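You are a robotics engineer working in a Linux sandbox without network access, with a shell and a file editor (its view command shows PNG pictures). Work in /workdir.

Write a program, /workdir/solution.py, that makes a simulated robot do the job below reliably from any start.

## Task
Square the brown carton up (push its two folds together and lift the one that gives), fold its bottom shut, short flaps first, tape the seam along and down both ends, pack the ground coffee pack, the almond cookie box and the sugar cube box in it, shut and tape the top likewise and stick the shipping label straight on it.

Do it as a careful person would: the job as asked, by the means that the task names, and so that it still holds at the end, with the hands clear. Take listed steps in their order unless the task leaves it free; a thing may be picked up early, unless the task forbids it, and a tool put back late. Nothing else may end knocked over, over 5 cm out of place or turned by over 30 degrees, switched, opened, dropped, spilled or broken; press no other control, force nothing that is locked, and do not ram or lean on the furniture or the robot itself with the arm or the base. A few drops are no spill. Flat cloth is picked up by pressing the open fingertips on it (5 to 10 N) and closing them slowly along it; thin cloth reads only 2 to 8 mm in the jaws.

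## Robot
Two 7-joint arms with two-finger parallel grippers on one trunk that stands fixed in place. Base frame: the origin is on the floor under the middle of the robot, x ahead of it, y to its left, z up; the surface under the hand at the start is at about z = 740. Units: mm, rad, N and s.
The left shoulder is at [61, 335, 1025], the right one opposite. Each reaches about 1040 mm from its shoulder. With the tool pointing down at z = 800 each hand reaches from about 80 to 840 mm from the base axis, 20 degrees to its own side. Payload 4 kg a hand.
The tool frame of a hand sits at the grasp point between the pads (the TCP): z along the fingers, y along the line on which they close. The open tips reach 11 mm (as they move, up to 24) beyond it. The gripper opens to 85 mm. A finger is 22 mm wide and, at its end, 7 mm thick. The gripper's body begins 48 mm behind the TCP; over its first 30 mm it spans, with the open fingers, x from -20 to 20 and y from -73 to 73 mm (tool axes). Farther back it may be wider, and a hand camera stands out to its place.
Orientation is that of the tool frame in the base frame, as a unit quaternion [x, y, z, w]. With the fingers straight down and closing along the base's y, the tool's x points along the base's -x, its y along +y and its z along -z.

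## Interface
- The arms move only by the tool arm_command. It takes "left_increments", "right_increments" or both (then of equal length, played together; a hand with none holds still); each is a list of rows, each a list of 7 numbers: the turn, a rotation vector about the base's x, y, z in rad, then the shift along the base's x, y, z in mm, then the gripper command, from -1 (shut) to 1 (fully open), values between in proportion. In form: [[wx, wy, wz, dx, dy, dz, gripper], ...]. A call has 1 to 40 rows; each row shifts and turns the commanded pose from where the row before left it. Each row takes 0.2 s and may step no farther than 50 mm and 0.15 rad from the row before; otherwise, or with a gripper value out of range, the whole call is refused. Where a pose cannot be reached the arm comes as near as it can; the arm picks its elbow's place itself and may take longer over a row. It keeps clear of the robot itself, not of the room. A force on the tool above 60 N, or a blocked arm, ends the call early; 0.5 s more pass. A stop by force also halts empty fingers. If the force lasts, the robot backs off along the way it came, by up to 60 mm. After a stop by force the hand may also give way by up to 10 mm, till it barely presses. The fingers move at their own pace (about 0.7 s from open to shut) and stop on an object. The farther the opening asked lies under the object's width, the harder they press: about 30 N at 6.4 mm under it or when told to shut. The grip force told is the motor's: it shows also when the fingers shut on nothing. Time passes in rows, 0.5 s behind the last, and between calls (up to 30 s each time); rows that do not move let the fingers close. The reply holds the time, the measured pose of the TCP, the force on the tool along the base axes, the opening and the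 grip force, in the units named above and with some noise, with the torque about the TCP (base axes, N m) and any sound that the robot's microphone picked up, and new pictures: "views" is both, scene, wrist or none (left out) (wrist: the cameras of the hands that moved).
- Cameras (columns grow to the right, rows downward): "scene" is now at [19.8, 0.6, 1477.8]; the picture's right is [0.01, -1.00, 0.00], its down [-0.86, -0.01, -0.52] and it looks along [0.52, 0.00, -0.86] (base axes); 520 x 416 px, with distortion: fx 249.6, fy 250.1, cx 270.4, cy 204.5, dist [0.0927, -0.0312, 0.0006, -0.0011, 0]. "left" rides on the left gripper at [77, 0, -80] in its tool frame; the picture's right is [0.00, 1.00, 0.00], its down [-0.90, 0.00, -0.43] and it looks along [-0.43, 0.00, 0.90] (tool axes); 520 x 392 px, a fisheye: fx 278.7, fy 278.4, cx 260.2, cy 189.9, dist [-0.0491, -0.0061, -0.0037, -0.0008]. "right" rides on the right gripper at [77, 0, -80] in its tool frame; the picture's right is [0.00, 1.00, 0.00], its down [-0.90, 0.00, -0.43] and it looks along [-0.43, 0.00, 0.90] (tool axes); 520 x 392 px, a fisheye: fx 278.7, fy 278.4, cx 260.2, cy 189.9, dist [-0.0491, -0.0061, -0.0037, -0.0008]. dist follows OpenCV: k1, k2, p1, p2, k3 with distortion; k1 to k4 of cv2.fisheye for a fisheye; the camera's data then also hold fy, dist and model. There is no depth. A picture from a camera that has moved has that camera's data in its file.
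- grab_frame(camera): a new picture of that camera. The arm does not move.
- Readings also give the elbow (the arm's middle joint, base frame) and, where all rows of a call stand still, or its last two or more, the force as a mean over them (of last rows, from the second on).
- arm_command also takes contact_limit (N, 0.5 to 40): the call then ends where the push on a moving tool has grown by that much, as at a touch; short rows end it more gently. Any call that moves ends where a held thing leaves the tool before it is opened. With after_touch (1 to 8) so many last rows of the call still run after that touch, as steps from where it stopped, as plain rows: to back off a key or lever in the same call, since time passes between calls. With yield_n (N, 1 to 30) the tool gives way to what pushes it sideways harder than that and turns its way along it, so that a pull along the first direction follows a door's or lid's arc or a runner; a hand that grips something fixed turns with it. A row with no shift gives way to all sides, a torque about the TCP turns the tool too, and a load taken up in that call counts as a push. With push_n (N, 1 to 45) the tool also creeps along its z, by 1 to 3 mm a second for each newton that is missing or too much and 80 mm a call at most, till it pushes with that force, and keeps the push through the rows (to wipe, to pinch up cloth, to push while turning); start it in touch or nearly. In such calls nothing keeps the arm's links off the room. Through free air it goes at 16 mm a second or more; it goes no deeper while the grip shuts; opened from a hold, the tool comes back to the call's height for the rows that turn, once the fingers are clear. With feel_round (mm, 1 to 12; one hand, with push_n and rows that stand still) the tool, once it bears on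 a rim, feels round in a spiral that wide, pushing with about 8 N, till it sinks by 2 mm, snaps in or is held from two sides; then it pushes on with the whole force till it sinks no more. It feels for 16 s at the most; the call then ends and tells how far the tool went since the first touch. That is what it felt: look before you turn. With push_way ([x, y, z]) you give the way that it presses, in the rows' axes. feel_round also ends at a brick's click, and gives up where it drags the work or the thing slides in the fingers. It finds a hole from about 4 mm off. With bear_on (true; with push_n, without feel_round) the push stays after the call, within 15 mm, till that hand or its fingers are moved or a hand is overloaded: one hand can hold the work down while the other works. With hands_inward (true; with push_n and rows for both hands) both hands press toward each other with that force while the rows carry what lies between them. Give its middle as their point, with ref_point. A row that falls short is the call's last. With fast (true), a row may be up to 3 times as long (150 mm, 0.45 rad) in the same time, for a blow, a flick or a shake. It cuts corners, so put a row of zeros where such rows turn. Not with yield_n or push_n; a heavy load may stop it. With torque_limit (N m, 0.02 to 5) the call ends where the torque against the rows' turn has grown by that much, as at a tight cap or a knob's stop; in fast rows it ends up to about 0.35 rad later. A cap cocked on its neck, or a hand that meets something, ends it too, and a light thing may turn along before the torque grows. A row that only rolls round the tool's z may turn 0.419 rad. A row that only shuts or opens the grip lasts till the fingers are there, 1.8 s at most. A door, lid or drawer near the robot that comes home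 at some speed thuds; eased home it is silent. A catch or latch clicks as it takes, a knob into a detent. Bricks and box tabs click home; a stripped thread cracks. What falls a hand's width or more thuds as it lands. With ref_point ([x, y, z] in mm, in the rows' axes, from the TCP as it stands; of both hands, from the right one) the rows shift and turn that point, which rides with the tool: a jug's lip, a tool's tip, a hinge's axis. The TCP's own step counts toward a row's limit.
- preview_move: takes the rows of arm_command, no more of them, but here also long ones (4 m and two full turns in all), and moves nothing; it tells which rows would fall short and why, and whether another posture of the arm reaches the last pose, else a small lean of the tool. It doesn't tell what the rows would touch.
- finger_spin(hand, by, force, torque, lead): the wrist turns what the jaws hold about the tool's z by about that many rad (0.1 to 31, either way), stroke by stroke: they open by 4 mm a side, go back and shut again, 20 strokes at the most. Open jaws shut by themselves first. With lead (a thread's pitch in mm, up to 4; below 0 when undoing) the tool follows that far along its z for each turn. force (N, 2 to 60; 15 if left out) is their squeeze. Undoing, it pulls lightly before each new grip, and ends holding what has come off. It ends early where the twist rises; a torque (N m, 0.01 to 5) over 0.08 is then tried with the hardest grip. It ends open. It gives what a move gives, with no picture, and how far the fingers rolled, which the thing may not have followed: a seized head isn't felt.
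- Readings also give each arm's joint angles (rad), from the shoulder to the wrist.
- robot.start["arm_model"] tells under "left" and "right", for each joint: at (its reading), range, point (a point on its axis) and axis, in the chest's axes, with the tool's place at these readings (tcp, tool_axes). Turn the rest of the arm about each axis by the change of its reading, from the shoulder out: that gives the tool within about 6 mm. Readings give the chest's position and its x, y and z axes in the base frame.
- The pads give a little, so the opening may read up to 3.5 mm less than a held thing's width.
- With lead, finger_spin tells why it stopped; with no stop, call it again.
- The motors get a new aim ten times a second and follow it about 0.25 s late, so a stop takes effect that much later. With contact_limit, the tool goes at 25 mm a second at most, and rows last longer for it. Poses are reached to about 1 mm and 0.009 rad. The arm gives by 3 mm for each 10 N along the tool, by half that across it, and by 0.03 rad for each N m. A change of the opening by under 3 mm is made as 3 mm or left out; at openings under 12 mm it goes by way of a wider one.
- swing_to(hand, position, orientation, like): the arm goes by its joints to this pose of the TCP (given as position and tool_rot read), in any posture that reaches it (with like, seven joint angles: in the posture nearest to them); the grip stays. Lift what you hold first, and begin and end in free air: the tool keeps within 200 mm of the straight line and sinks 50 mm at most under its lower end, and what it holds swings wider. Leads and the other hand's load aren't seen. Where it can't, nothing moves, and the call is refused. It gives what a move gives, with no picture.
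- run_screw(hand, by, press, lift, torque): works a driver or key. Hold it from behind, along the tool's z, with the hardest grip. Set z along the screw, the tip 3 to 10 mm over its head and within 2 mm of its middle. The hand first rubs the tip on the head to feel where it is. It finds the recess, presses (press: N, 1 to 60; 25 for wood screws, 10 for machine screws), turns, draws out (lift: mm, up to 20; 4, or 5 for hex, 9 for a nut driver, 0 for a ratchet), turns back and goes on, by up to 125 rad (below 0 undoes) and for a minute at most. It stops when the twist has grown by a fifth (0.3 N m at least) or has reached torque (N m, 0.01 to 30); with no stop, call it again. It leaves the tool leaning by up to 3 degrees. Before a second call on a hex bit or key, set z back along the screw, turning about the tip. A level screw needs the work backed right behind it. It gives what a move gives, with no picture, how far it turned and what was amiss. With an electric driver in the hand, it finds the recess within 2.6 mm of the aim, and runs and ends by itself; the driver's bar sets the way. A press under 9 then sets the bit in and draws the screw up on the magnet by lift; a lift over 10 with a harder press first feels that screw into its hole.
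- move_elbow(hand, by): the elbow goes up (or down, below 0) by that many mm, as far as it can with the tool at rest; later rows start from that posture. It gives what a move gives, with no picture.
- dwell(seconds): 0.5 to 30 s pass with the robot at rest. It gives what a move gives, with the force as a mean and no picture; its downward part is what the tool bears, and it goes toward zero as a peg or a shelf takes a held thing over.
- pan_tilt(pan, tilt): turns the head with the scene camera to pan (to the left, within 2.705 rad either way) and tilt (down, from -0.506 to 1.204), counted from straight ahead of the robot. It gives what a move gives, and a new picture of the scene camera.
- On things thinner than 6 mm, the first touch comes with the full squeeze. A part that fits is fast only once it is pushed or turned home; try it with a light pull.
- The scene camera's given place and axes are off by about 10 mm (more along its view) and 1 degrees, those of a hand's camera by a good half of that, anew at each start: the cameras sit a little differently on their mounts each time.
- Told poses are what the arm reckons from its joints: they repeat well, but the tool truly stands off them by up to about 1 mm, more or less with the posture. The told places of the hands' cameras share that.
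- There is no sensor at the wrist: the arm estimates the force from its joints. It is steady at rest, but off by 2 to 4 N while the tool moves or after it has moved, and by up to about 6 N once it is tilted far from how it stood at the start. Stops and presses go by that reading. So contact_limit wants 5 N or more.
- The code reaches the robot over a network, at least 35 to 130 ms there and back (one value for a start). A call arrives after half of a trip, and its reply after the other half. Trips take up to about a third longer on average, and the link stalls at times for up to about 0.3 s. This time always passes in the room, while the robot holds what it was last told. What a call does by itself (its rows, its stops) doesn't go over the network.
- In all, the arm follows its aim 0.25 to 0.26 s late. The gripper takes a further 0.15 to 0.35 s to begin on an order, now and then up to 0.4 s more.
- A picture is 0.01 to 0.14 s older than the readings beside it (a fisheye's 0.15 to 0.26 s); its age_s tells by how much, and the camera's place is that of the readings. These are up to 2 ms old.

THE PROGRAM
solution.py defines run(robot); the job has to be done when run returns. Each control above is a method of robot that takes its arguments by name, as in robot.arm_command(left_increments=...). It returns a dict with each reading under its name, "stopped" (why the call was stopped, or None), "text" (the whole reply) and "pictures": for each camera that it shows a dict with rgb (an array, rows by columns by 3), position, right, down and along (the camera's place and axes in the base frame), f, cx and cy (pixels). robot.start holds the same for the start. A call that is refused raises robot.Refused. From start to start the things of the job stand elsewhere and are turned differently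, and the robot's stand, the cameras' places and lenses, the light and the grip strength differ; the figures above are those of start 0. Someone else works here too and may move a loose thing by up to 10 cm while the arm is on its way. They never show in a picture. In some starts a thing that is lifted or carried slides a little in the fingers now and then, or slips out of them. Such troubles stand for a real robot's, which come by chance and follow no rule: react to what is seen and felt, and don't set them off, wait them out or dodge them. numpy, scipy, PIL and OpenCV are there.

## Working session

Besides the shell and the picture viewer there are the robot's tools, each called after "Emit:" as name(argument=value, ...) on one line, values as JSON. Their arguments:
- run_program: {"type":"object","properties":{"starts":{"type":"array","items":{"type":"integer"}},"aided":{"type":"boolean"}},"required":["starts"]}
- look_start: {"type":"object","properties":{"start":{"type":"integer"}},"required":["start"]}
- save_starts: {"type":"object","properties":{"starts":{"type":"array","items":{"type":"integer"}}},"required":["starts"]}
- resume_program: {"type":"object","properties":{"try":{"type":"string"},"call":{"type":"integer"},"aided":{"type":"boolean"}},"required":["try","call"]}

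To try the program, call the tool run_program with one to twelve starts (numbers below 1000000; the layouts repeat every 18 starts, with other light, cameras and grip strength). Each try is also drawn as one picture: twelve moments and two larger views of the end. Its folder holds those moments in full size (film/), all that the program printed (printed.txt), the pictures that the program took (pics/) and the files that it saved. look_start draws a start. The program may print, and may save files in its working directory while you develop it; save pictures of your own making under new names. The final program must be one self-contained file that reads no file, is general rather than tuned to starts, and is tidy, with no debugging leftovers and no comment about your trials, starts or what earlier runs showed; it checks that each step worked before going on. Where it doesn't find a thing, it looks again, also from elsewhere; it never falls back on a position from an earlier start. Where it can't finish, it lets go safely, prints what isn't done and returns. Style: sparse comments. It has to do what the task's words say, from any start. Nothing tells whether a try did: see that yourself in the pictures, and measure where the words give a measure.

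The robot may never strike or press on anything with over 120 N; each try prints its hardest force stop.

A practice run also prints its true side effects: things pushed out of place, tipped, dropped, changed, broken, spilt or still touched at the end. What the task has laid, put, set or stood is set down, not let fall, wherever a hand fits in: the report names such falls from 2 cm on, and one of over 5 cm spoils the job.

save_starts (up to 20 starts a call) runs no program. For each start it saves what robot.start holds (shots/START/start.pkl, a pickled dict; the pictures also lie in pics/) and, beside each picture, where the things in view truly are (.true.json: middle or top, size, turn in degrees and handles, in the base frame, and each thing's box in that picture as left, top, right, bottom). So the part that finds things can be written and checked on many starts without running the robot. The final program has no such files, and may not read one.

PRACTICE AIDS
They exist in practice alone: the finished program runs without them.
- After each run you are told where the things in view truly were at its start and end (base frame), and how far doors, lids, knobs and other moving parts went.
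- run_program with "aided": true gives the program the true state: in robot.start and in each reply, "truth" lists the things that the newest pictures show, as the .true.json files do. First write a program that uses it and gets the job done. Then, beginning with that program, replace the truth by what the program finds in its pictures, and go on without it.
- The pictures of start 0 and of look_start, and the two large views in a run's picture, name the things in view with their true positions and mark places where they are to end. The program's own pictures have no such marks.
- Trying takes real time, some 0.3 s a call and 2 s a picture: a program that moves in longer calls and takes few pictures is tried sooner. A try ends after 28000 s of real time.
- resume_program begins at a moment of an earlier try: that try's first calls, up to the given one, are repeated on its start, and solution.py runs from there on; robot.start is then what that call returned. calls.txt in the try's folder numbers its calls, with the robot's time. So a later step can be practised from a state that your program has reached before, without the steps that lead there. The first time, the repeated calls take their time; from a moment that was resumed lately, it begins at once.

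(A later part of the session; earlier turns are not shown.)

```bash
cd /workdir && cat src/70_job.py
```

```text
class Job:
    def __init__(self, robot):
        self.bot = Bot(robot)
        self.eyes = Eyes(self.bot)
        self.places, self.box, self.depth = {}, None, None
        self.gun, self.gun_home, self.loaded = None, None, ()

    def others(self, *names):
        return {k: v for k, v in self.places.items() if k not in names}

    def park(self, *hands):
        spots = {h: vec(450, -60 + 440 * SIDE[h], 1060) for h in hands}
        paths = {h: [(p, FORWARD, 85)] for h, p in spots.items() if norm(p - self.bot.p[h]) > 10}
        if paths:
            self.bot.travel(paths)

    def guesses(self, name):
        """Yields where to look for a thing: where it was, where the head sees it, then all over the table."""
        if name in self.places:
            yield self.places.pop(name)
        self.park(*HANDS)
        for place in self.eyes.search(name):
            yield place
            self.park(*HANDS)
        yield from (Place(x, y, 0) for y in (150, -50, -250, -450) for x in (440, 620, 800))

    def peer(self, name):
        """Measures a thing with a hand's camera from close by, and searches for it if need be."""
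        height = 965 if name in (*GOODS, "label") else SAFE + 20
        for guess in self.guesses(name):
            for _ in range(2):
                point = middle(name, guess) + Z * 40
                h = "left" if point[1] > -170 else "right"
                self.park(OTHER[h])
                self.bot.travel({h: [peering_pose(h, point, height)]}, settle=1, strict=False)
                place = self.eyes.find(name, guess, [h])
                if not place:
                    break
                if norm(place.c - guess.c) < 65:
                    self.places[name] = place
                    return
                guess = place
        raise Trouble("the %s isn't to be found" % name)

    def refind(self, name, cams):
        """Looks at a thing once more; tells whether it still lies where it did."""
        before = self.places.get(name)
        now = before and self.eyes.find(name, before, cams)
        if not now:
            self.peer(name)
            return False
        self.places[name] = now
        return now.near(before, 14, 6)

    def survey(self):
        """Finds all things from the head, then has the hands' cameras look closer."""
        self.park(*HANDS)
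        self.places = self.eyes.survey()
        for name in (*GOODS, "label", "tape gun", "flat carton"):
            self.peer(name)
        leaflet = self.eyes.align(self.places) or next(self.eyes.search("leaflet"), None)
        if leaflet:
            self.places["leaflet"] = leaflet
        dbg_found(self.bot, "leaflet", leaflet, 0)
        self.depth = ground(self.places)

    def clear(self):
        """Sets aside those of the goods that lie where the carton has to stand or that it would put out of reach."""
        bot = self.bot
        spot = working_place(bot.arm, self.others("flat carton", *GOODS), self.depth, RIM_UP)
        for k, (name, size) in enumerate(GOODS.items()):
            place, room = self.places[name], Room({**self.others("flat carton", *list(GOODS)[:k + 1]), "open carton": spot})
            free = Room({"open carton": spot}).gap(place.put(footprint(size))) > 40
            if free and (grasping(bot.arm, room, place, size) or dragging(bot.arm, room, self.depth, place, size)):
                continue
            for _ in range(3):
                try:
                    h = self.pick(name)
                    goal = spare_place(bot.arm, h, Room({**self.others(name), "open carton": spot}), self.depth, self.eyes.cloth, size)
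                    dbg("   aside", name, h, goal.c, goal.yaw)
                    self.put_down(h, name, grasp_pose(goal, size), 130)
                    self.places[name] = goal
                    self.refind(name, [h])
                    break
                except Slipped:
                    self.withdraw()
                    self.peer(name)

    def slide(self, goal):
        """Drags the flat carton under the fingertips of both hands."""
        bot, flat = self.bot, self.places["flat carton"]
        turn = wrap(-90 - flat.toward(goal, 0.5).yaw)

        def way(h, z):
            return [press_pose(h, slide_place(self.places["flat carton"], goal, k), turn, z) for k in np.linspace(0, 1, 6)]
        bot.travel({h: way(h, 110)[:1] + way(h, 6) for h in HANDS}, 880, settle=1)
        if not self.refind("flat carton", HANDS):
            return
        bot.both(lambda h: way(h, 25)[:1], step=30)
        bot.both(lambda h: way(h, 5.5)[:1], step=6, settle=1)
        bot.both(lambda h: way(h, 5.5), step=18, turn=0.08, settle=1)
        bot.both(lambda h: way(h, 110)[-1:], settle=1)
        self.places["flat carton"] = goal
        self.refind("flat carton", HANDS)

    def take_folds(self, high):
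        """Brings the fingertips against both folds, higher than their creases by high, and gives the carton's place as they feel it."""
        bot = self.bot
        for _ in range(6):
            flat = self.places["flat carton"]
            goal = squaring_place(bot.arm, self.places)
            if goal is not flat:
                self.slide(goal)
                continue

            def folds(h, z=0, gap=8):
                flat = self.places["flat carton"]
                return shifted(lifter_pose(flat, 0, 200 + gap) if h == "left" else blocker_pose(flat, 17, gap + 1), Z * (z + high[h]))
            ways = opening_paths(flat)
            bot.travel({h: [folds(h, 85), folds(h), *ways[h][::4], ways[h][-1]] for h in HANDS}, 870, settle=1)
            if not self.refind("flat carton", HANDS):
                continue
            bot.both(lambda h: [folds(h, 62)])
            down = not bot.both(lambda h: [folds(h)], step=8, touch=12) and all(bot.p[h][2] < folds(h)[0][2] + 3 for h in HANDS)
            if down and bot.both(lambda h: [folds(h, 0, -9)], step=4, touch=8):
                flat = self.places["flat carton"]
                return flat.moved(np.mean([(bot.p[h] - folds(h, 0, 0)[0]) @ flat.e1 for h in HANDS]), 0)
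            bot.both(lambda h: [shifted(bot.pose(h), Z * 90)])
        raise Trouble("the flat carton can't be taken by its folds")

    def open_folds(self):
        """Pushes the folds together and lifts the left one. If it doesn't give, they are taken anew at other heights."""
        bot = self.bot
        for high in ((0, 0), (-1.2, 1), (0.8, -1.2), (-1.2, -1.2), (0.8, 1)):
            high = dict(zip(HANDS, high))
            flat = self.take_folds(high)
            ways = {h: [shifted(pose, Z * high[h]) for pose in way] for h, way in opening_paths(flat).items()}
            bot.both(lambda h: ways[h][:11], step=25, settle=1)
            dbg("   give %.1f" % bot.give())
            dbg_peek(bot, "half")
            if -3 < bot.give() < 20:
                bot.both(lambda h: opening_paths(flat)[h][11:], step=25, settle=1, strict=False)
                return flat
            bot.both(lambda h: ways[h][10::-1], step=25)
            bot.both(lambda h: [shifted(ways[h][0], Z * z - flat.e1 * SIDE[h] * 16) for z in (0, 90)], step=25)
        raise Trouble("the flat carton doesn't give")

    def open_tube(self):
        """Opens the carton into a tube and bends that past upright so that it stays open."""
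        bot, flat = self.bot, self.open_folds()
        dbg_peek(bot, "open")
        bot.go("right", bending_pose(flat, 105, 35), bending_pose(flat, 105, 10), step=40)
        bot.go("right", *(bending_pose(flat, a) for a in (105, 109, 114)), step=8)
        dbg_peek(bot, "taken")
        bot.play({"left": [shifted(bot.pose("left"), Z * 30 - flat.e1 * 60)], "right": [bending_pose(flat, a) for a in (120, 125, 129)]}, step=20, settle=1)
        dbg_peek(bot, "bent")
        bot.wait(12)
        bot.go("right", *(bending_pose(flat, a) for a in range(125, 99, -5)), bending_pose(flat, 94, 8), bending_pose(flat, 92, 45), step=14)
        dbg_peek(bot, "free")
        return flat.moved(170 - SHOVE, 0, 90)

    def square(self):
        for _ in range(3):
            self.box = self.open_tube()
            self.overlook(208)
            if self.shows("right", tube_looks, least=0.75):
                del self.places["flat carton"]
                return
            self.peer("flat carton")
        raise Trouble("the carton doesn't stay squared up")

    def overlook(self, top):
        """Brings the right hand's camera over the carton; the left hand waits beside it."""
        p = self.bot.p["left"]
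        aside = vec(430, max(p[1], self.box.c[1] + 270), max(p[2], 1000))
        self.bot.travel({"right": [overlook_pose(self.box, top)], "left": [(aside, FORWARD, 85)]}, 1000, settle=1)

    def shows(self, cam, looks, *free, least=0.45):
        """Tells whether the carton looks like that, at once or from another place, and keeps where it was seen."""
        box = self.eyes.carton(cam, self.box, looks, *free, least=least)
        if not box and cam == "right":
            self.bot.shift(cam, Z * 60 - self.box.e1 * 50, settle=1, strict=False)
        box = box or self.eyes.carton(cam if cam == "right" else "scene", self.box, looks, *free, least=least)
        self.box = box or self.box
        return bool(box)

    def see(self, cam, state, looks, *free):
        if not self.shows(cam, looks, *free):
            raise Trouble("the carton isn't " + state)

    def see_open(self, rim, splay):
        self.overlook(rim + 70)
        self.see("right", "standing open", *open_shape(rim, 0, splay))

    def taped(self, top):
        self.overlook(top)
        return self.shows("right", lambda: shut_looks(top, True)) and self.eyes.taped(self.box, top)

    def carry(self, path, spot, roll, hold):
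        """Takes the carton between both hands along path(hand, gap) and sets it down on the spot; tells whether it stayed between them."""
        bot = self.bot

        def down(h, lift, gap):
            return clamp_pose(h, spot, MIDDLE[roll] + lift, roll, gap, *hold)
        bot.travel({h: [shifted(path(h, 45)[0], Z * 60), *path(h, -6)[::3], down(h, 0, -6), down(h, 60, 45)] for h in HANDS})
        bot.both(lambda h: path(h, 45)[:1] + path(h, 22)[:1], settle=3)
        free = dict(bot.force)
        for gap in (-6, -10, -14):
            bot.both(lambda h: path(h, gap)[:1], step=6, settle=3)
            squeeze = np.mean([(bot.force[h] - free[h]) @ self.box.e2 * SIDE[h] for h in HANDS])
            dbg("   squeeze %.1f at %d" % (squeeze, gap))
            if squeeze > 6:
                break
        ways, self.loaded = {h: path(h, gap) + [down(h, 12, gap)] for h in HANDS}, HANDS
        for k in range(-3, len(ways["left"]), 5):
            if squeeze > 6:
                bot.both(lambda h: ways[h][max(k, 0):k + 5], step=22, turn=0.1, settle=1)
            dbg_drop(bot, k)
            dbg("   give %.1f" % bot.give())
            if MOCK and not dbg("   mock"): continue
            if squeeze <= 6 or bot.give() < 3.5:
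                across = bot.p["left"] - bot.p["right"]
                self.box = Place(*(bot.p["right"] + across / 2)[:2], math.degrees(math.atan2(-across[0], across[1])))
                if bot.give() < 1.5:
                    self.withdraw()
                else:
                    self.set_down()
                return False
        dbg_peek(bot, "over")
        bot.both(lambda h: [down(h, -2, gap)], step=4, settle=1)
        self.box, self.loaded = spot, ()
        dbg_peek(bot, "set")
        bot.both(lambda h: [shifted(bot.pose(h), down(h, 0, 8)[0] - down(h, 0, gap)[0])], step=8)
        bot.both(lambda h: [down(h, 25, 30), down(h, 130, 60)], step=35)
        return True

    def lies(self, shut):
        """Finds the carton after a slip; tells whether it lies on a short wall."""
        for back in (0, 80):
            self.overlook(230 + back)
            found = self.eyes.fallen(self.box, shut)
            if found:
                self.box, lying = found
                return lying
        raise Trouble("the carton has slipped and can't be taken up again")

    def stand(self):
        """Squares the tube between the hands and stands it bottom up."""
        roll, spot = 90, working_place(self.bot.arm, self.places, self.depth, RIM_DOWN)
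        for _ in range(4):
            if not self.carry(lambda h, gap: standing_path(h, self.box, roll, spot, gap), spot, 180, STAND_HOLD):
                roll = 90 if self.lies(False) else 180
                continue
            self.see_open(RIM_DOWN, 0)
            if self.box.near(spot, 25, 5) or roll == 180:
                return
            roll = 180
        raise Trouble("the hands don't hold the carton")

    def flip(self):
        roll, spot = 180, working_place(self.bot.arm, self.places, self.depth, RIM_UP)
        for _ in range(4):
            if not self.carry(lambda h, gap: flipping_path(h, self.box, roll, spot, gap), spot, 0, FLIP_HOLD):
                roll = 90 if self.lies(True) else 180 * self.eyes.taped(self.box, RIM_DOWN + 4)
                continue
            self.see_open(RIM_UP, 0)
            if self.box.near(spot, 25, 5) or roll == 0:
                return
            roll = 0
        raise Trouble("the hands don't hold the carton")

    def turn(self, spot):
        """Moves the upright carton to another place."""
        for _ in range(4):
            there = self.carry(lambda h, gap: moving_path(h, self.box, spot, gap), spot, 0, FLIP_HOLD)
            if not self.taped(RIM_UP + 4):
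                raise Trouble("the carton isn't standing shut")
            if there:
                return
        raise Trouble("the hands don't hold the carton")

    def spread(self, rim, angle):
        """Bends the long flaps outward: their creases give, and there is room for a hand."""
        bot, flaps = self.bot, spread_flaps(self.box, rim)
        bot.travel({h: [shifted(f.pose(0, 8), Z * 60 - f.out * 50), f.pose(0, 8), f.pose(angle)] for h, f in flaps.items()}, TABLE + rim + 144)
        bot.both(lambda h: [shifted(flaps[h].pose(0, 8), Z * 50), flaps[h].pose(0, 8)], step=20)
        bot.both(lambda h: [flaps[h].pose(a) for a in np.linspace(0, angle, 6)], step=14, settle=angle // 14)
        dbg_peek(bot, "spread")
        bot.both(lambda h: [flaps[h].pose(0.7 * angle), flaps[h].pose(0.4 * angle), shifted(flaps[h].pose(0.35 * angle), Z * 80)], step=25)
        self.see_open(rim, 0.45 * angle)

    def fold_short(self, rim, splay):
        """Folds both short flaps at once, then holds them down with the open right hand."""
        bot, box = self.bot, self.box
        short, long = short_flaps(box, rim), long_flaps(box, rim)
        ways = {h: [shifted(f.pose(0, 22), Z * 50), f.pose(0, 22), f.pose(120), *long[h].approach(splay), long[h].pose(90)] for h, f in short.items()}
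        bot.travel(ways, TABLE + rim + 120)
        bot.both(lambda h: [short[h].pose(0, 22)], step=25)
        bot.both(lambda h: [short[h].pose(a) for a in range(0, 121, 15)], step=14, settle=12)
        dbg_peek(bot, "short")
< truncated lines 303-459 >
...    if self.lay(last, step=5):
                return last, mark + off[0]
            dbg("   NO RIP")
            along = mark + off[0] + out * 3
            self.roll((along, *last[1:]), (along, start, lean), step=8)
        raise Trouble("the tape doesn't stick to the carton's end")

    def tape_far_end(self, top):
        """Sticks the tape to the far wall and rolls it up onto the top; gives the roller's height there."""
        self.bot.travel({"right": self.gun.course(self.box, top, FAR_LEAN)}, carrying=True)
        self.roll((142, top + 20, FAR_LEAN), (132, top - TAIL, FAR_LEAN), step=30, settle=2)
        self.gun = self.eyes.gun() or self.gun
        (far, _, _), touch = self.tail(118, top - TAIL, top - 3, FAR_LEAN, 4.5, 9)
        self.box, far = self.box.moved(touch - ROLLER_END, 0), far - touch + ROLLER_END
        over = top + (6 if top > RIM_DOWN else 3)
        self.roll((far, top, FAR_LEAN), (far - 2, over - 2, FAR_LEAN), (far - 6, over, FAR_LEAN), (80, over, FAR_LEAN), step=4, settle=2)
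        return over + np.clip(self.roll((78, over, FAR_LEAN), settle=1)[2] - 4.5, -4, 4)

    def tape_near_end(self, top, over):
        """Rolls the tape round the edge and down the near wall, and tilts the gun till its blade cuts; tells whether it stayed whole till then."""
        sag = self.roll((-105, over, NEAR_LEAN), (-113, over - 1, NEAR_LEAN), (-118, top - 2, NEAR_LEAN), (-118, top - 6, NEAR_LEAN), step=3, settle=2)[2]
        (near, z, _), _ = self.tail(-114, top - 9 - np.clip(sag, -6, 3), top - TAIL, NEAR_LEAN, 2.2, 3.5)
        whole = "snap" not in self.bot.heard
        for push, lean in ((0, -47), (0, -42), (0, -38), (1, -35), (3, -32), (3, -50), (5, -40), (7, -30)):
            self.roll((near + push, z, lean), step=6, settle=2)
            if self.bot.heard.rfind("snap") > self.bot.heard.rfind("rip"):
                return whole
        raise Trouble("the tape isn't cut")

    def lay_strip(self, rim):
        """Tapes the seam from the far wall to the near one, while the left hand holds the carton; tells whether the tape ran through."""
        bot, top, pressing = self.bot, rim + 4, self.bot.pose("left")
        self.fetch_gun()
        if norm(bot.p["left"] - pressing[0]) > 30:
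            return False
        if norm(bot.pose("left")[0] - pressing[0]) > 0.5:
            bot.go("left", pressing, step=6, settle=2)
        bot.heard = ""
        over = self.tape_far_end(top)
        self.roll((76, over, FAR_LEAN))
        box, side = self.box, side_pose(self.box, rim)
        around = (side[0] + box.e2 * 40 - box.e1 * 60 + Z * 60, tool(-Z - box.e2 * 0.5, -box.e1 - box.e2), 85)
        bot.play({"left": [shifted(bot.pose("left"), Z * 27), around, shifted(side, Z * 15)], "right": [bot.pose("right")]}, carrying="right")
        bot.go("left", shifted(side, -Z * 19), step=10, settle=2)
        dbg_peek(bot, "side", "left")
        self.gun = self.eyes.gun() or self.gun
        along = self.lay((0, over, FAR_LEAN), (-96, over - 1.5, NEAR_LEAN), step=8)
        whole = self.tape_near_end(top, over - 1.5) and along
        self.roll((-135, top - TAIL, -38), step=8)
        dbg_peek(bot, "cut")
        self.roll((-135, top - 30, -30, -120), (-80, top + 20, -25, -170), step=30)
        bot.go("left", shifted(side, Z * 30 + box.e2 * 30), shifted(side, Z * 100 + box.e2 * 80))
        return whole

    def tape(self, rim):
        """Lays a strip of tape; if it isn't whole, the flaps are pressed shut again for another one."""
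        for _ in range(3):
            try:
                whole = self.lay_strip(rim)
            except Trouble as trouble:
                print("The taping was broken off: %s." % trouble)
                dbg_fail(self, trouble)
                whole = False
            try:
                self.return_gun()
            except Trouble as trouble:
                if not whole:
                    raise
                print("Not done: putting the tape gun back (%s)." % trouble)
            dbg_inspect(self, rim)
            if whole and self.taped(rim + 4):
                return
            self.see_folded(rim)
            self.hold_seam(rim)
        raise Trouble("the seam isn't taped")

    def drag(self, name, room):
        bot, size = self.bot, GOODS[name]
        choice = dragging(bot.arm, room, self.depth, self.places[name], size)
        if not choice:
            raise Trouble("the %s is out of reach" % name)
        h, R, d = choice
        dbg("   drag", name, h, d)

        def over(z):
            return drag_pose(R, self.places[name], size, z)
        self.park(OTHER[h])
        bot.travel({h: [over(110), over(0), shifted(over(0), d), shifted(over(110), d)]}, 990, settle=1)
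        if self.refind(name, [h]):
            bot.go(h, over(15), step=30)
            if bot.go(h, over(-8), step=4, touch=5):
                bot.go(h, shifted(bot.pose(h), -Z * 3), shifted(bot.pose(h), d - Z * 3), step=8, settle=1)
                self.places[name] = Place(*(self.places[name].c + d)[:2], self.places[name].yaw)
            bot.go(h, over(15), over(110), settle=1)
            self.refind(name, [h])

    def pick(self, name, then=()):
        """Takes one of the goods with a hand that also reaches the poses in then, and tells which; one that lies badly is dragged first."""
        bot, size = self.bot, GOODS[name]

        def grasp(z):
            return grasp_pose(self.places[name], size, z)
        for _ in range(8):
            room = Room({**self.others(name), **({"open carton": self.box} if self.box else {})})
            choice = grasping(bot.arm, room, self.places[name], size, then)
            if not choice:
                self.drag(name, room)
                continue
            h, self.places[name] = choice
            self.park(OTHER[h])
            bot.travel({h: [grasp(85), grasp(0), grasp(200)]}, 990, settle=1)
            if not self.refind(name, [h]):
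                continue
            bot.go(h, grasp(35))
            if not bot.go(h, grasp(0), step=8, touch=10) and abs(bot.jaws(h, size[1] - 8) + 1.5 - size[1]) < 5:
                self.loaded = (h,)
                bot.go(h, (*grasp(215)[:2], bot.grip[h]), step=35, settle=1, carrying=True)
                return h
            bot.jaws(h, size[1] + 18)
        raise Trouble("the %s can't be taken" % name)

    def put_down(self, h, name, pose, height):
        """Brings one of the goods from that height over the pose down to it, till it touches, and lets go."""
        bot, down = self.bot, (*pose[:2], self.bot.grip[h])
        bot.travel({h: [shifted(down, Z * height), down]}, 965, settle=1, carrying=True)
        if bot.width[h] < GOODS[name][1] - 6:
            raise Slipped("the %s slipped out" % name)
        slid, hang = self.eyes.slip(h, name) or (0 * Z, 15)
        down = shifted(down, -down[1] @ slid)
        bot.go(h, shifted(down, Z * height), shifted(down, Z * (20 + hang)), step=20, carrying=True)
        bot.go(h, shifted(down, -Z * 8), step=4, touch=6)
        dbg_peek(bot, "stowed", h)
        bot.jaws(h, GOODS[name][1] + 12)
        self.loaded = ()
        bot.shift(h, Z * height, step=30, settle=1)

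    def stow(self, name, along, level):
        for _ in range(6):
            try:
                pose = stow_pose(self.box, GOODS[name], along, level)
                h = self.pick(name, [shifted(pose, Z * (200 - level))])
                self.put_down(h, name, pose, 200 - level)
            except Slipped:
                self.withdraw()
                self.overlook(RIM_UP + 70)
                h = "right"
            self.box = self.eyes.carton(h, self.box, *open_shape(RIM_UP, 0, SPLAY * 2 / 3)) or self.box
            if self.eyes.packed(h, name, self.box):
                del self.places[name]
                return
            self.peer(name)
        raise Trouble("the %s doesn't get into the carton" % name)

    def pack(self):
        coffee, cookies, sugar = GOODS
        self.stow(coffee, 36, FLOOR)
        self.stow(cookies, -36, FLOOR)
        self.stow(sugar, 31, FLOOR + GOODS[coffee][2])
        self.see_open(RIM_UP, SPLAY * 2 / 3)

    def take_label(self, goal, top):
        """Takes the label by its free end with the left hand."""
        bot = self.bot
        for _ in range(4):
            self.peer("label")
            self.park("right")
            label = self.places["label"]
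            way = label_path(label, self.box)
            bot.travel({"left": way}, 960)
            bot.go("left", way[1], settle=1)
            if norm((self.eyes.find("label", label, ["left"]) or label).c - label.c) < 22:
                break
            bot.go("left", way[0])
        else:
            raise Trouble("the label can't be taken")
        beside, on, _ = label_poses(label, goal, top)
        bot.go("left", beside, step=25)
        bot.go("left", on, step=10, settle=1)
        bot.jaws("left", 0, 5)
        bot.shift("left", Z * 20, step=7)
        bot.go("left", (*shifted(dipped(on, 125, 27), -label.e1 * 20)[:2], 0), step=30, settle=1)

    def aim_label(self, goal, top):
        """Shows the label to the right hand's camera, and gives the left hand's pose that holds it straight, just over the goal."""
        bot, inward = self.bot, goal.moved(0, -20)
        lay = label_poses(self.places["label"], goal, top)[2]
        self.park("right")
        bot.travel({"left": [dipped(lay, 80, 20), shifted(lay, Z * 30), lay, shifted(lay, -goal.e1 * 40)]}, 930, step=35)
        bot.go("left", shifted(lay, Z * 30 + inward.c - goal.c), step=25, strict=False)
        bot.travel({"right": [overlook_pose(inward, top + 20)]}, 1000, settle=1)
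        held = self.eyes.label(inward, top + 32)
        if not held:
            bot.shift("right", Z * 50 + goal.e1 * 40, settle=1, strict=False)
            held = self.eyes.label(inward, top + 32)
        if not held:
            return None
        turn = rot(Z, goal.yaw - held.yaw)
        return goal.c + turn @ (bot.p["left"] - held.c) * (1, 1, 0) + Z * (lay[0][2] - TABLE), turn @ lay[1], 0

    def stick_label(self, lay, goal, top):
        """Pins the label's far end to the carton with the right hand while the left one slips out from under it; gives its place if it stays."""
        bot = self.bot
        finger = tips_at(tool(-Z + goal.e2 * 0.6, -goal.e2), goal.at(25, -5, top), 0, 11)
        bot.travel({"right": [shifted(finger, Z * 80 - goal.e2 * 50), finger]}, 960)
        bot.go("left", shifted(lay, Z * 30), lay, step=8, settle=1)
        dbg_peek(bot, "label down", "right")
        bot.go("right", shifted(finger, Z * 25), shifted(finger, Z * 12), step=25)
        bot.go("right", shifted(finger, -Z * 10), step=4, touch=8)
        bot.shift("right", -Z * 4.5, settle=3)
        bot.go("left", (lay[0] + Z * 1.5, lay[1], 16), settle=3)
        bot.shift("left", -goal.e1 * 40, step=6, strict=False)
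        dbg_peek(bot, "label free", "right")
        bot.play({"left": [dipped(shifted(bot.pose("left"), goal.e1 * 15), 60, 20)], "right": [shifted(finger, Z * 40)]}, strict=False)
        bot.go("left", tips_at(tool(-Z - goal.e2 * 0.5, goal.e1), goal.at(20, 180, top + 110), 0), strict=False)
        bot.go("right", overlook_pose(goal, top - 20), settle=1)
        return self.eyes.label(goal, top + 2)

    def label(self):
        """Sticks the label on a long flap and presses it all over."""
        bot, top = self.bot, RIM_UP + 4
        spot = labelling_place(bot.arm, self.places, self.box)
        if spot is not self.box:
            self.turn(spot)
        goal, lay, stuck = self.box.moved(0, 38), None, None
        for _ in range(4):
            if not lay:
                self.take_label(goal, top)
            lay = self.aim_label(goal, top)
            stuck = lay and self.stick_label(lay, goal, top)
            if stuck:
                break
        else:
            raise Trouble("the label doesn't stay on the carton")
        for along in (36, 0, -36):
            dab = tips_at(tool(-Z, goal.e1), stuck.at(along, 0, top), 26)
            bot.go("right", shifted(dab, Z * 25), shifted(dab, Z * 8), step=25)
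            bot.go("right", shifted(dab, -Z * 12), step=4, touch=8)
            bot.go("right", shifted(bot.pose("right"), -Z * 3), shifted(dab, Z * 25), step=15)
        bot.travel({"right": [overlook_pose(goal, top - 20)]}, 900, settle=1)
        stuck = self.eyes.label(stuck, top)
        dbg_peek(bot, "label end")
        self.park(*HANDS)
        if not stuck or abs(stuck.yaw - goal.yaw) > 8:
            raise Trouble("the label doesn't lie straight on the carton")

    def withdraw(self):
        """Opens the hands that held something and lifts them."""
        hands, self.loaded = self.loaded, ()
        apart = unit(self.bot.p["left"] - self.bot.p["right"]) * 45 * (len(hands) - 1)
        free = {h: (self.bot.aim[h][0] + apart * SIDE[h], self.bot.aim[h][1], 85) for h in hands}
        self.bot.play({h: [pose] for h, pose in free.items()}, step=10, settle=3, strict=False)
        self.bot.play({h: [raised(h, pose, SAFE)] for h, pose in free.items()}, strict=False)

    def set_down(self):
        """Lowers what the hands may still hold till it touches, and lets go."""
        bot, lowest = self.bot, TABLE + (125 if len(self.loaded) > 1 else 25)
        bot.play({h: [shifted(bot.pose(h), Z * min(0, lowest - bot.p[h][2]))] for h in self.loaded}, step=8, touch=8, strict=False)
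        self.withdraw()

    def let_go(self):
        """Sets down what the hands hold and takes them out of the way."""
        bot = self.bot
        if self.loaded:
            self.set_down()
        for h in HANDS:
            bot.go(h, raised(h, bot.pose(h), SAFE + 60), strict=False)
        if self.gun and bot.width["right"] > 10:
            self.lower_gun()
        self.park(*HANDS)

    def steps(self):
        return (("finding the things", lambda: (self.survey(), self.clear())), ("squaring the carton", self.square), ("standing it bottom up", self.stand),
                ("folding the bottom", lambda: (self.spread(RIM_DOWN, 45), self.shut(RIM_DOWN, 30))), ("taping the bottom", lambda: self.tape(RIM_DOWN)),
                ("turning the carton over", self.flip), ("opening the top", lambda: self.spread(RIM_UP, 85)), ("packing", self.pack),
                ("folding the top", lambda: self.shut(RIM_UP, SPLAY)), ("taping the top", lambda: self.tape(RIM_UP)), ("labelling", self.label))


def run(robot):
    robot = dbg_robot(robot)
    job = Job(robot)
    steps = job.steps()
    for k, (_, step) in enumerate(steps):
        if dbg_stage(job, k, _): continue
        try:
            step()
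        except Exception as trouble:
            dbg_fail(job, trouble)
            print("Stopped: %s. Not done: %s." % (trouble, ", ".join(name for name, _ in steps[k:])))
            with contextlib.suppress(Trouble, robot.Refused):
                job.let_go()
            dbg_end(job)
            return
    dbg_stage(job, len(steps), "end")
    dbg_end(job)
```

```bash
cd /workdir && sed -n 300,462p src/70_job.py
```

```text
        bot.both(lambda h: [short[h].pose(0, 22)], step=25)
        bot.both(lambda h: [short[h].pose(a) for a in range(0, 121, 15)], step=14, settle=12)
        dbg_peek(bot, "short")
        off = {h: [f.pose(70), shifted(f.pose(60), Z * 75)] for h, f in short.items()}
        bot.play({"left": off["left"] + long["left"].approach(splay)[:1], "right": off["right"] + [holding_pose(box, rim, 135)]}, step=40, settle=1)
        self.see("right", "standing with its short flaps folded", *open_shape(rim, -60, splay * 2 / 3))
        bot.play({"left": long_flaps(self.box, rim)["left"].approach(splay), "right": [holding_pose(self.box, rim, 70)]}, step=40)
        bot.go("right", holding_pose(self.box, rim, 0), step=14, settle=1)
        dbg_peek(bot, "pressed")

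    def fold_long(self, rim, splay):
        """Folds the left long flap, then the right one, and lets both spring back."""
        bot, long = self.bot, long_flaps(self.box, rim)

        def fold(h):
            return [long[h].pose(a) for a in range(-splay, 91, 15)] + [long[h].pose(90, -3 - 5 * (h == "left"))]
        bot.go("left", *fold("left"), step=16, settle=1)
        dbg_peek(bot, "long 1")
        bot.go("right", holding_pose(self.box, rim, 115), *long["right"].approach(splay))
        bot.go("right", *fold("right"), step=16, settle=6)
        dbg_peek(bot, "long 2")
        bot.play({h: [f.pose(60), shifted(f.pose(45), Z * 40)] for h, f in long.items()})

    def shut(self, rim, splay):
        """Folds the short flaps, then the long ones, which stand out by up to splay; they are folded anew if the carton slid away meanwhile."""
        self.fold_short(rim, splay)
        for _ in range(3):
            before = self.box
            self.fold_long(rim, splay)
            self.see_folded(rim)
            if self.box.near(before, 32, 12):
                break
            dbg("   REFOLD")
            self.bot.travel({"left": long_flaps(self.box, rim)["left"].approach(splay), "right": [holding_pose(self.box, rim, 135)]})
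            self.bot.go("left", *long_flaps(self.box, rim)["left"].approach(splay))
        self.hold_seam(rim)

    def see_folded(self, rim):
        self.overlook(rim + 45)
        self.see("right", "standing with its flaps folded", *open_shape(rim, -88, -53))

    def hold_seam(self, rim):
        """Presses both long flaps, which have sprung back a little, shut with the left hand, which stays there."""
        bot, box = self.bot, self.box
        onto, span = span_approach(box, rim), span_pose(box, rim)
        bot.travel({"right": [(box.at(0, -230, rim + 150), FORWARD, 60)]})
        bot.travel({"left": [*onto, span, side_pose(box, rim)]}, 1000)
        bot.go("left", onto[1], settle=2)
        free = bot.force["left"][2]
        bot.go("left", shifted(span, Z * 20), shifted(span, -Z * 15), step=12, settle=3)
        bot.shift("left", Z * np.clip((bot.force["left"][2] - free - 24) / 2, -8, 5), settle=3)
        dbg_peek(bot, "span %.1f" % (bot.force["left"][2] - free))
        if not 10 < bot.force["left"][2] - free < 40:
            raise Trouble("the flaps don't shut")
        self.see("left", "shut", lambda: shut_looks(rim + 4, False))

    def fetch_gun(self):
        bot = self.bot

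        def grip(z):
            gun = self.places["tape gun"]
            return gun.at(*GUN_GRIP[:2], 29 + GUN_GRIP[2] + z), gun.R @ FORWARD, 55
        for _ in range(5):
            bot.travel({"right": [grip(110), grip(0), grip(250)]}, 960, settle=1)
            if not self.refind("tape gun", ["right"]):
                continue
            bot.go("right", grip(50))
            if not bot.go("right", grip(0), step=8, touch=15) and 16 < bot.jaws("right", 0, 6) < 28:
                self.gun_home = self.gun_home or self.places["tape gun"]
                bot.go("right", (*grip(150)[:2], 0), step=35, settle=2)
                if bot.width["right"] > 10:
                    self.gun = self.eyes.gun()
                    if self.gun:
                        return
                    bot.go("right", (*grip(0)[:2], 0), step=10, settle=1)
            bot.jaws("right", 55)
        raise Trouble("the tape gun can't be taken")

    def lower_gun(self):
        """Lowers the gun onto its place; if its nose hangs, it turns level in the fingers as it lands."""
        bot, gun = self.bot, self.gun
        home, self.places["tape gun"] = self.gun_home.moved(0.3 * gun.droop, 0), self.gun_home

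        def grip(z):
            return home.at(*gun.p[:2], max(29 + gun.p[2], 27) + z), home.R @ FORWARD, 0
        hang = 205 * sind(max(gun.droop, 0))
        bot.travel({"right": [grip(250), grip(0)]}, carrying=True)
        bot.go("right", grip(hang + 20), carrying=True)
        bot.go("right", grip(0), step=10, settle=1)
        bot.jaws("right", 55)
        bot.shift("right", Z * 110, settle=1)

    def move_gun(self, up, down, goal):
        """Takes the lying gun, moves it along the ways up and down and lets go of it on the goal."""
        bot, ready = self.bot, (*up[0][:2], 55)
        self.park("left")
        bot.travel({"right": [shifted(ready, Z * 150), *up, *down]})
        bot.go("right", shifted(ready, Z * 50))
        if not bot.go("right", ready, step=8, touch=15) and 19 < bot.jaws("right", 18, 6) < 37:
            bot.go("right", *up, step=25, settle=3, carrying=True)
            dbg_peek(bot, "gun up")
            bot.travel({"right": down}, carrying=True)
            dbg_peek(bot, "gun over")
            bot.go("right", *down, step=18, settle=1, carrying=True)
            dbg_peek(bot, "gun down")
            self.places["tape gun"] = goal
        bot.jaws("right", 55)
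        bot.shift("right", Z * 150, strict=False)

    def return_gun(self):
        """Brings the gun back to where it was taken from, also from where it has fallen and whichever side is up."""
        bot, home = self.bot, self.gun_home
        with contextlib.suppress(Slipped):
            if self.gun and bot.width["right"] > 10:
                self.lower_gun()
        self.gun = None
        self.refind("tape gun", ["right"])
        for _ in range(7):
            gun = self.places["tape gun"]
            if not home or gun.near(home, 30, 15) and not gun.upturned:
                self.gun_home = None
                return
            goal = home.moved(0, -34, 180) if gun.upturned else home
            with contextlib.suppress(Slipped):
                if gun.upturned and gun.near(goal, 40, 15):
                    self.move_gun(*somersault_path(gun, home), home)
                else:
                    self.move_gun(*max((ferrying_path(gun, goal, turn) for turn in (0, 180)), key=lambda ways: bot.arm["right"].best(sum(ways, []))[0]), goal)
            self.peer("tape gun")
        raise Trouble("the tape gun can't be put back")

    def roll(self, *marks, **how):
        """Moves the gun's roller through marks (along, height, lean); gives how far it is held off the last, along the carton's axes."""
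        self.bot.go("right", *(self.gun.slewed(self.gun.pose(self.box, *m)) for m in marks), carrying=True, strict=False, **how)
        dbg_roller(self.bot, self.gun, self.box, marks[-1])
        return self.box.local(self.gun.roller(self.bot.p["right"], self.bot.R["right"])) - (marks[-1][0], 0, marks[-1][1])

    def lay(self, *marks, step):
        """Rolls through the marks; tells whether tape was heard to come off the roll."""
        since = len(self.bot.heard)
        self.roll(*marks, step=step, settle=2)
        return "rip" in self.bot.heard[since:]

    def bear(self, along, z, lean, least, most):
        """Moves the roller against an end wall till the arm gives by least and the tape is heard to stick, or by most; gives its mark and offset."""
        out, shut, since = math.copysign(1, along), self.bot.width["right"], len(self.bot.heard)
        for _ in range(16):
            off = self.roll((along, z, lean), step=4, settle=2)
            if out * off[0] > (least if "rip" in self.bot.heard[since:] else most) or self.bot.width["right"] > shut + 1.5:
                return along, off
            along -= out * (1.5 if out * off[0] > 2 else 3)
        raise Trouble("the tape gun doesn't meet the carton")

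    def tail(self, along, start, end, lean, *give):
        """Lays tape on an end wall from one height to another; gives the roller's last mark and where it touches."""
        out = math.copysign(1, along)
        for firmer in (1.5, 3, 4.5):
            mark, off = self.bear(along, start, lean, *give)
            last = (mark - out * firmer, end - np.clip(off[2], -9, 4), lean)
            if self.lay(last, step=5):
                return last, mark + off[0]
            dbg("   NO RIP")
            along = mark + off[0] + out * 3
```

```bash
cd /workdir && cat src/00_base.py src/20_bot.py
```

```text
"""Sets up a flat carton, tapes its bottom, packs three goods, tapes its top and labels it. Units: mm, degrees, N."""
import contextlib
import copy
import itertools
import math
import re

import cv2
import numpy as np
from scipy.optimize import least_squares, minimize
from scipy.spatial import ConvexHull
from scipy.spatial.transform import Rotation as Rot

X, Y, Z = np.eye(3)
HANDS = ("left", "right")
SIDE, OTHER = {"left": 1, "right": -1}, {"left": "right", "right": "left"}
SHOULDER = {h: np.array([61.0, 335 * s, 1025]) for h, s in SIDE.items()}
TABLE, SAFE, STRETCH = 740.0, 1030.0, 732.0


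class Trouble(Exception):
    """A step didn't work."""


class Slipped(Trouble):
    """The held thing left the hand."""


class Short(Trouble):
    """The arm fell short of a pose."""


def vec(*a):
    return np.array(a, float)


def norm(v):
    return float(np.linalg.norm(v))


def unit(v):
    return np.asarray(v, float) / norm(v)


def cosd(a):
    return math.cos(math.radians(a))


def sind(a):
    return math.sin(math.radians(a))


def wrap(a, period=360):
    return (a + period / 2) % period - period / 2


def rot(axis, deg):
    return Rot.from_rotvec(unit(axis) * math.radians(deg)).as_matrix()


def turn_between(a, b):
    return Rot.from_matrix(b @ a.T).as_rotvec()


class Place:
    """A pose on the table."""
    upturned = False

    def __init__(self, x, y, yaw):
        c, s = cosd(yaw), sind(yaw)
        self.yaw, self.c, self.R = wrap(yaw), vec(x, y, TABLE), np.array([[c, -s, 0], [s, c, 0], [0, 0, 1]])
        self.e1, self.e2 = self.R[:, 0], self.R[:, 1]

    def at(self, a, b, z=0):
        return self.c + self.R @ (a, b, z)

    def put(self, points):
        return self.c + np.asarray(points, float) @ self.R.T

    def local(self, points):
        return (np.asarray(points, float) - self.c) @ self.R

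    def moved(self, a, b, turn=0):
        return Place(*self.at(a, b)[:2], self.yaw + turn)

    def near(self, other, most, turn):
        return norm(other.c - self.c) < most and abs(wrap(other.yaw - self.yaw)) < turn

    def toward(self, other, k):
        return Place(*(self.c + (other.c - self.c) * k)[:2], self.yaw + wrap(other.yaw - self.yaw) * k)


def tool(z, x):
    """Tool axes with the fingers along z and the camera's side towards x."""
    z = unit(z)
    x = unit(np.asarray(x, float) - z * np.dot(x, z))
    return np.column_stack([x, np.cross(z, x), z])


def tip(opening):
    """How far the fingertips reach beyond the TCP."""
    return math.sqrt(57.5**2 - (opening / 2 - 5.5)**2) - 33


def tips_at(R, point, opening, edge=0):
    """The pose (place, axes, opening) that has the fingertips' middle, or their edge along the tool's x, at point."""
    return np.asarray(point, float) - R @ (edge, 0, tip(opening)), R, opening


def touching(R, point, n, opening):
    """The pose in which the fingertips, pushing along n, just touch the plane through point."""
    return tips_at(R, point - n * (11 * abs(R[:, 0] @ n) + (opening / 2 + 7) * abs(R[:, 1] @ n)), opening)


def within_reach(h, point, R):
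    """The axes R of a hand that points down, leaned towards its shoulder as far as it must to reach point."""
    way = (point - SHOULDER[h]) * (1, 1, 0)
    most = math.sqrt(680**2 - (point[2] - 755)**2)
    return rot(np.cross(way, Z), np.clip((norm(way) - most) / 4.5, 0, 40)) @ R


def reaching(h, pose):
    return pose[0], within_reach(h, pose[0], pose[1]), pose[2]


def shifted(pose, d):
    return (pose[0] + d, *pose[1:])


def wrist(h, pose):
    """The wrist's place, seen from the shoulder."""
    return pose[0] - pose[1][:, 2] * 310 - SHOULDER[h]


def first_within(h, poses, least, most):
    """The first of the poses that has the wrist that far from the shoulder, else the last."""
    return next((pose for pose in poses if least < norm(wrist(h, pose)) < most), poses[-1])


def raised(h, pose, z):
    """The pose lifted to that height, and drawn towards the shoulder if the arm is too short for it."""
    if pose[0][2] >= z:
        return pose
    pose = shifted(pose, Z * (z - pose[0][2]))
    way, up = wrist(h, pose) * (1, 1, 0), wrist(h, pose)[2]
    return shifted(pose, -unit(way) * max(0, norm(way) - math.sqrt(720**2 - up**2)))


FORWARD = tool(-Z, X)


def roll_of(h, R):
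    """How a hand is rolled: 0 with its camera ahead, 90 with it outward, -180 with it towards the robot."""
    axis = np.cross(R[:, 2], -Z)
    x = R[:, 0] if norm(axis) < 1e-6 else rot(axis, math.degrees(math.atan2(norm(axis), -R[2, 2]))) @ R[:, 0]
    return wrap(SIDE[h] * math.degrees(math.atan2(x[1], x[0])) + 40) - 40


def rolled(h, roll):
    return rot(Z, SIDE[h] * roll) @ FORWARD


class Bot:
    """Moves the hands along paths of poses (place, axes, opening) and keeps the last readings."""

    def __init__(self, robot):
        self.robot = robot
        self.arm = {h: Arm(robot.start, h) for h in HANDS}
        self.p, self.R, self.q, self.force, self.width, self.aim = {}, {}, {}, {}, {}, {}
        self.heard = ""
        self.read(robot.start)
        self.grip = dict(self.width)

    def read(self, reply, loaded=()):
        """The hands in loaded keep their commanded pose, which a load may bend them away from."""
        self.last = reply
        self.heard += str(reply.get("heard", ""))
        for h in HANDS:
            self.p[h], self.R[h] = vec(*reply[h + "_position"]), Rot.from_quat(reply[h + "_tool_rot"]).as_matrix()
            self.q[h], self.width[h] = vec(*reply[h + "_joint angles"]), reply[h + "_grip_width"]
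            self.force[h] = vec(*reply.get(h + "_mean force", reply[h + "_wrist_force"]))
            if h not in loaded:
                self.aim[h] = (self.p[h], self.R[h])

    def pose(self, h):
        return (*self.aim[h], self.grip[h])

    def give(self):
        """How far the thing between the hands holds them apart, beyond what was commanded."""
        return norm(self.p["left"] - self.p["right"]) - norm(self.aim["left"][0] - self.aim["right"][0])

    def rows(self, paths, step, turn):
        """The pose of each row, the hands passing their paths' poses at the same time."""
        out = {h: [self.pose(h)] for h in paths}
        for k in range(max(map(len, paths.values()))):
            legs = {}
            for h, path in paths.items():
                (p, R, _), (p1, R1, opening) = out[h][-1], path[min(k, len(path) - 1)]
                legs[h] = (p, R, p1 - p, turn_between(R, R1), opening)
            n = math.ceil(max(max(norm(d) / step, norm(a) / turn, 0.5) for _, _, d, a, _ in legs.values()))
            for h, (p, R, d, a, opening) in legs.items():
                out[h] += [(p + d * i / n, cv2.Rodrigues(a * i / n)[0] @ R, opening) for i in range(1, n + 1)]
        return {h: v[1:] for h, v in out.items()}

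    def play(self, paths, step=49.0, turn=0.149, settle=0, touch=None, carrying=False, strict=True):
        """Plays the paths together. With touch (N), tells whether they ended early on a touch."""
        todo = {h: v + v[-1:] * settle for h, v in self.rows(paths, step, turn).items()}
        while any(todo.values()):
            args = {"contact_limit": touch} if touch else {}
            for h, v in todo.items():
                args[h + "_increments"] = [[*map(float, turn_between(a[1], b[1])), *map(float, b[0] - a[0]), float(np.clip(b[2] / 42.5 - 1, -1, 1))]
                                           for a, b in zip([self.aim[h]] + v, v[:40])]
            reply = self.robot.arm_command(**args)
            stop, short = reply["stopped"] or "", "out of reach" in reply["text"]
            row = re.search(r"row (\d+)", stop)
            n = min(int(row[1]) if row else 40, len(v))
            for h, v in todo.items():
                self.aim[h], self.grip[h] = v[n - 1][:2], v[n - 1][2]
            self.read(reply, () if stop else [h for h in HANDS if not (short and h in todo)])
            dbg_call(self)
            if "left the tool" in stop:
                if carrying is True or carrying and carrying + " hand" in stop:
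                    raise Slipped("the held thing slipped out")
            elif "changed by" in stop:
                return True
            elif stop:
                raise Trouble("a hand ran into something")
            elif short and strict and any(norm(self.p[h] - v[n - 1][0]) > 12 or norm(turn_between(self.R[h], v[n - 1][1])) > 0.12 for h, v in todo.items()):
                raise Short("a pose is out of reach")
            todo = self.rows({h: v[n - 1:] for h, v in todo.items()}, 49.9, 0.1499) if stop or short and n < len(v) else {h: v[n:] for h, v in todo.items()}
        return False

    def go(self, h, *poses, **how):
        return self.play({h: poses}, **how)

    def both(self, path, **how):
        return self.play({h: path(h) for h in HANDS}, **how)

    def shift(self, h, d, **how):
        return self.go(h, shifted(self.pose(h), d), **how)

    def jaws(self, h, opening, settle=4):
        self.go(h, (*self.aim[h], opening), settle=settle)
        return self.width[h]

    def route(self, h, path, height, wide):
        """A way through the free air to a path, nearer to the shoulder or farther from it if need be, and the ease of both."""
        up, over = raised(h, self.pose(h), height), raised(h, path[0], height)
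        a, b = roll_of(h, up[1]), roll_of(h, over[1])
        half = cv2.Rodrigues(turn_between(up[1], over[1]) / 2)[0] @ up[1] if abs(a - b) < 100 else rolled(h, (a + b) / 2)
        mid = (up[0] + over[0]) / 2 + Y * SIDE[h] * wide * (abs(a - b) > 60)
        ways = []
        for pull in (0, 80, -80, 160, -160):
            way = [up, (mid + unit((SHOULDER[h] - mid) * (1, 1, 0)) * pull, half, over[2]), over]
            ways.append((self.arm[h].follow(self.q[h], way + list(path)), way))
            if ways[-1][0] >= 0.15:
                break
        return max(ways, key=lambda w: w[0])

    def swing(self, h, pose, q):
        """Goes to a pose by the joints, by way of a place near the shoulder if the straight way is refused; tells whether it got there."""
        def to(p, R, like):
            try:
                self.read(self.robot.swing_to(hand=h, position=p.tolist(), orientation=Rot.from_matrix(R).as_quat().tolist(), like=like.tolist()), [OTHER[h]])
                dbg_call(self)
                return True
            except self.robot.Refused:
                dbg("   REFUSED")
                return False
        there = self.arm[h].inverse(*pose[:2], q, 80)[0]
        if to(*pose[:2], there):
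            return True
        near = vec(430, SIDE[h] * max(330, SIDE[h] * self.p[OTHER[h]][1] + 280), SAFE + 70)
        ways = [(np.abs(way - there).max(), R, way) for R in (FORWARD, rolled(h, -60)) for way in self.arm[h].postures(near, R)]
        return to(near, *min(ways, key=lambda w: w[0])[1:]) and to(*pose[:2], there)

    def travel(self, paths, height=SAFE, again=False, **how):
        """Brings each hand through the free air to the first pose of its path, in a posture that suits the whole path."""
        routes, swings, high = {}, {}, max(SAFE, height) + 60
        for h, path in paths.items():
            now, routes[h] = self.route(h, path, height, 60 * (len(paths) > 1))
            now *= 0.3 if self.q[h][5] < 0 < now and not how.get("carrying") else 1
            if now < (0.06 if how.get("carrying") else 0.15) or again:
                up, _, over = routes[h]
                ease, q = self.arm[h].best([over, *path], self.q[h])
                dbg("   posture", h, "%.2f -> %.2f" % (now, ease), q)
                if ease > (-1 if again else now + 0.03):
                    if again or self.arm[h].follow(self.q[h], routes[h]) < 0.05 or q[5] * self.q[h][5] < 0:
                        routes[h], over = [raised(h, up, high)], raised(h, over, high)
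                    swings[h] = (over, q)
        try:
            if swings:
                self.play({h: routes[h][:1] for h in paths}, **{**how, "strict": False})
                for h in sorted(paths, key=lambda h: -norm(paths[h][0][0] - self.p[OTHER[h]])):
                    if routes[h][1:]:
                        self.go(h, *routes[h][1:], **how)
                    if h in swings and not self.swing(h, *swings[h]):
                        self.go(h, *self.route(h, paths[h], height, 0)[1], **how)
            self.play({h: ([] if swings else routes[h]) + [paths[h][0]] for h in paths}, **how)
        except Short:
            dbg("   SHORT in travel")
            if again:
                raise
            self.travel(paths, height, True, **how)
        self.aim.update({h: (self.p[h], self.R[h]) for h in paths})

    def wait(self, seconds):
        self.read(self.robot.dwell(seconds=seconds), HANDS)
```

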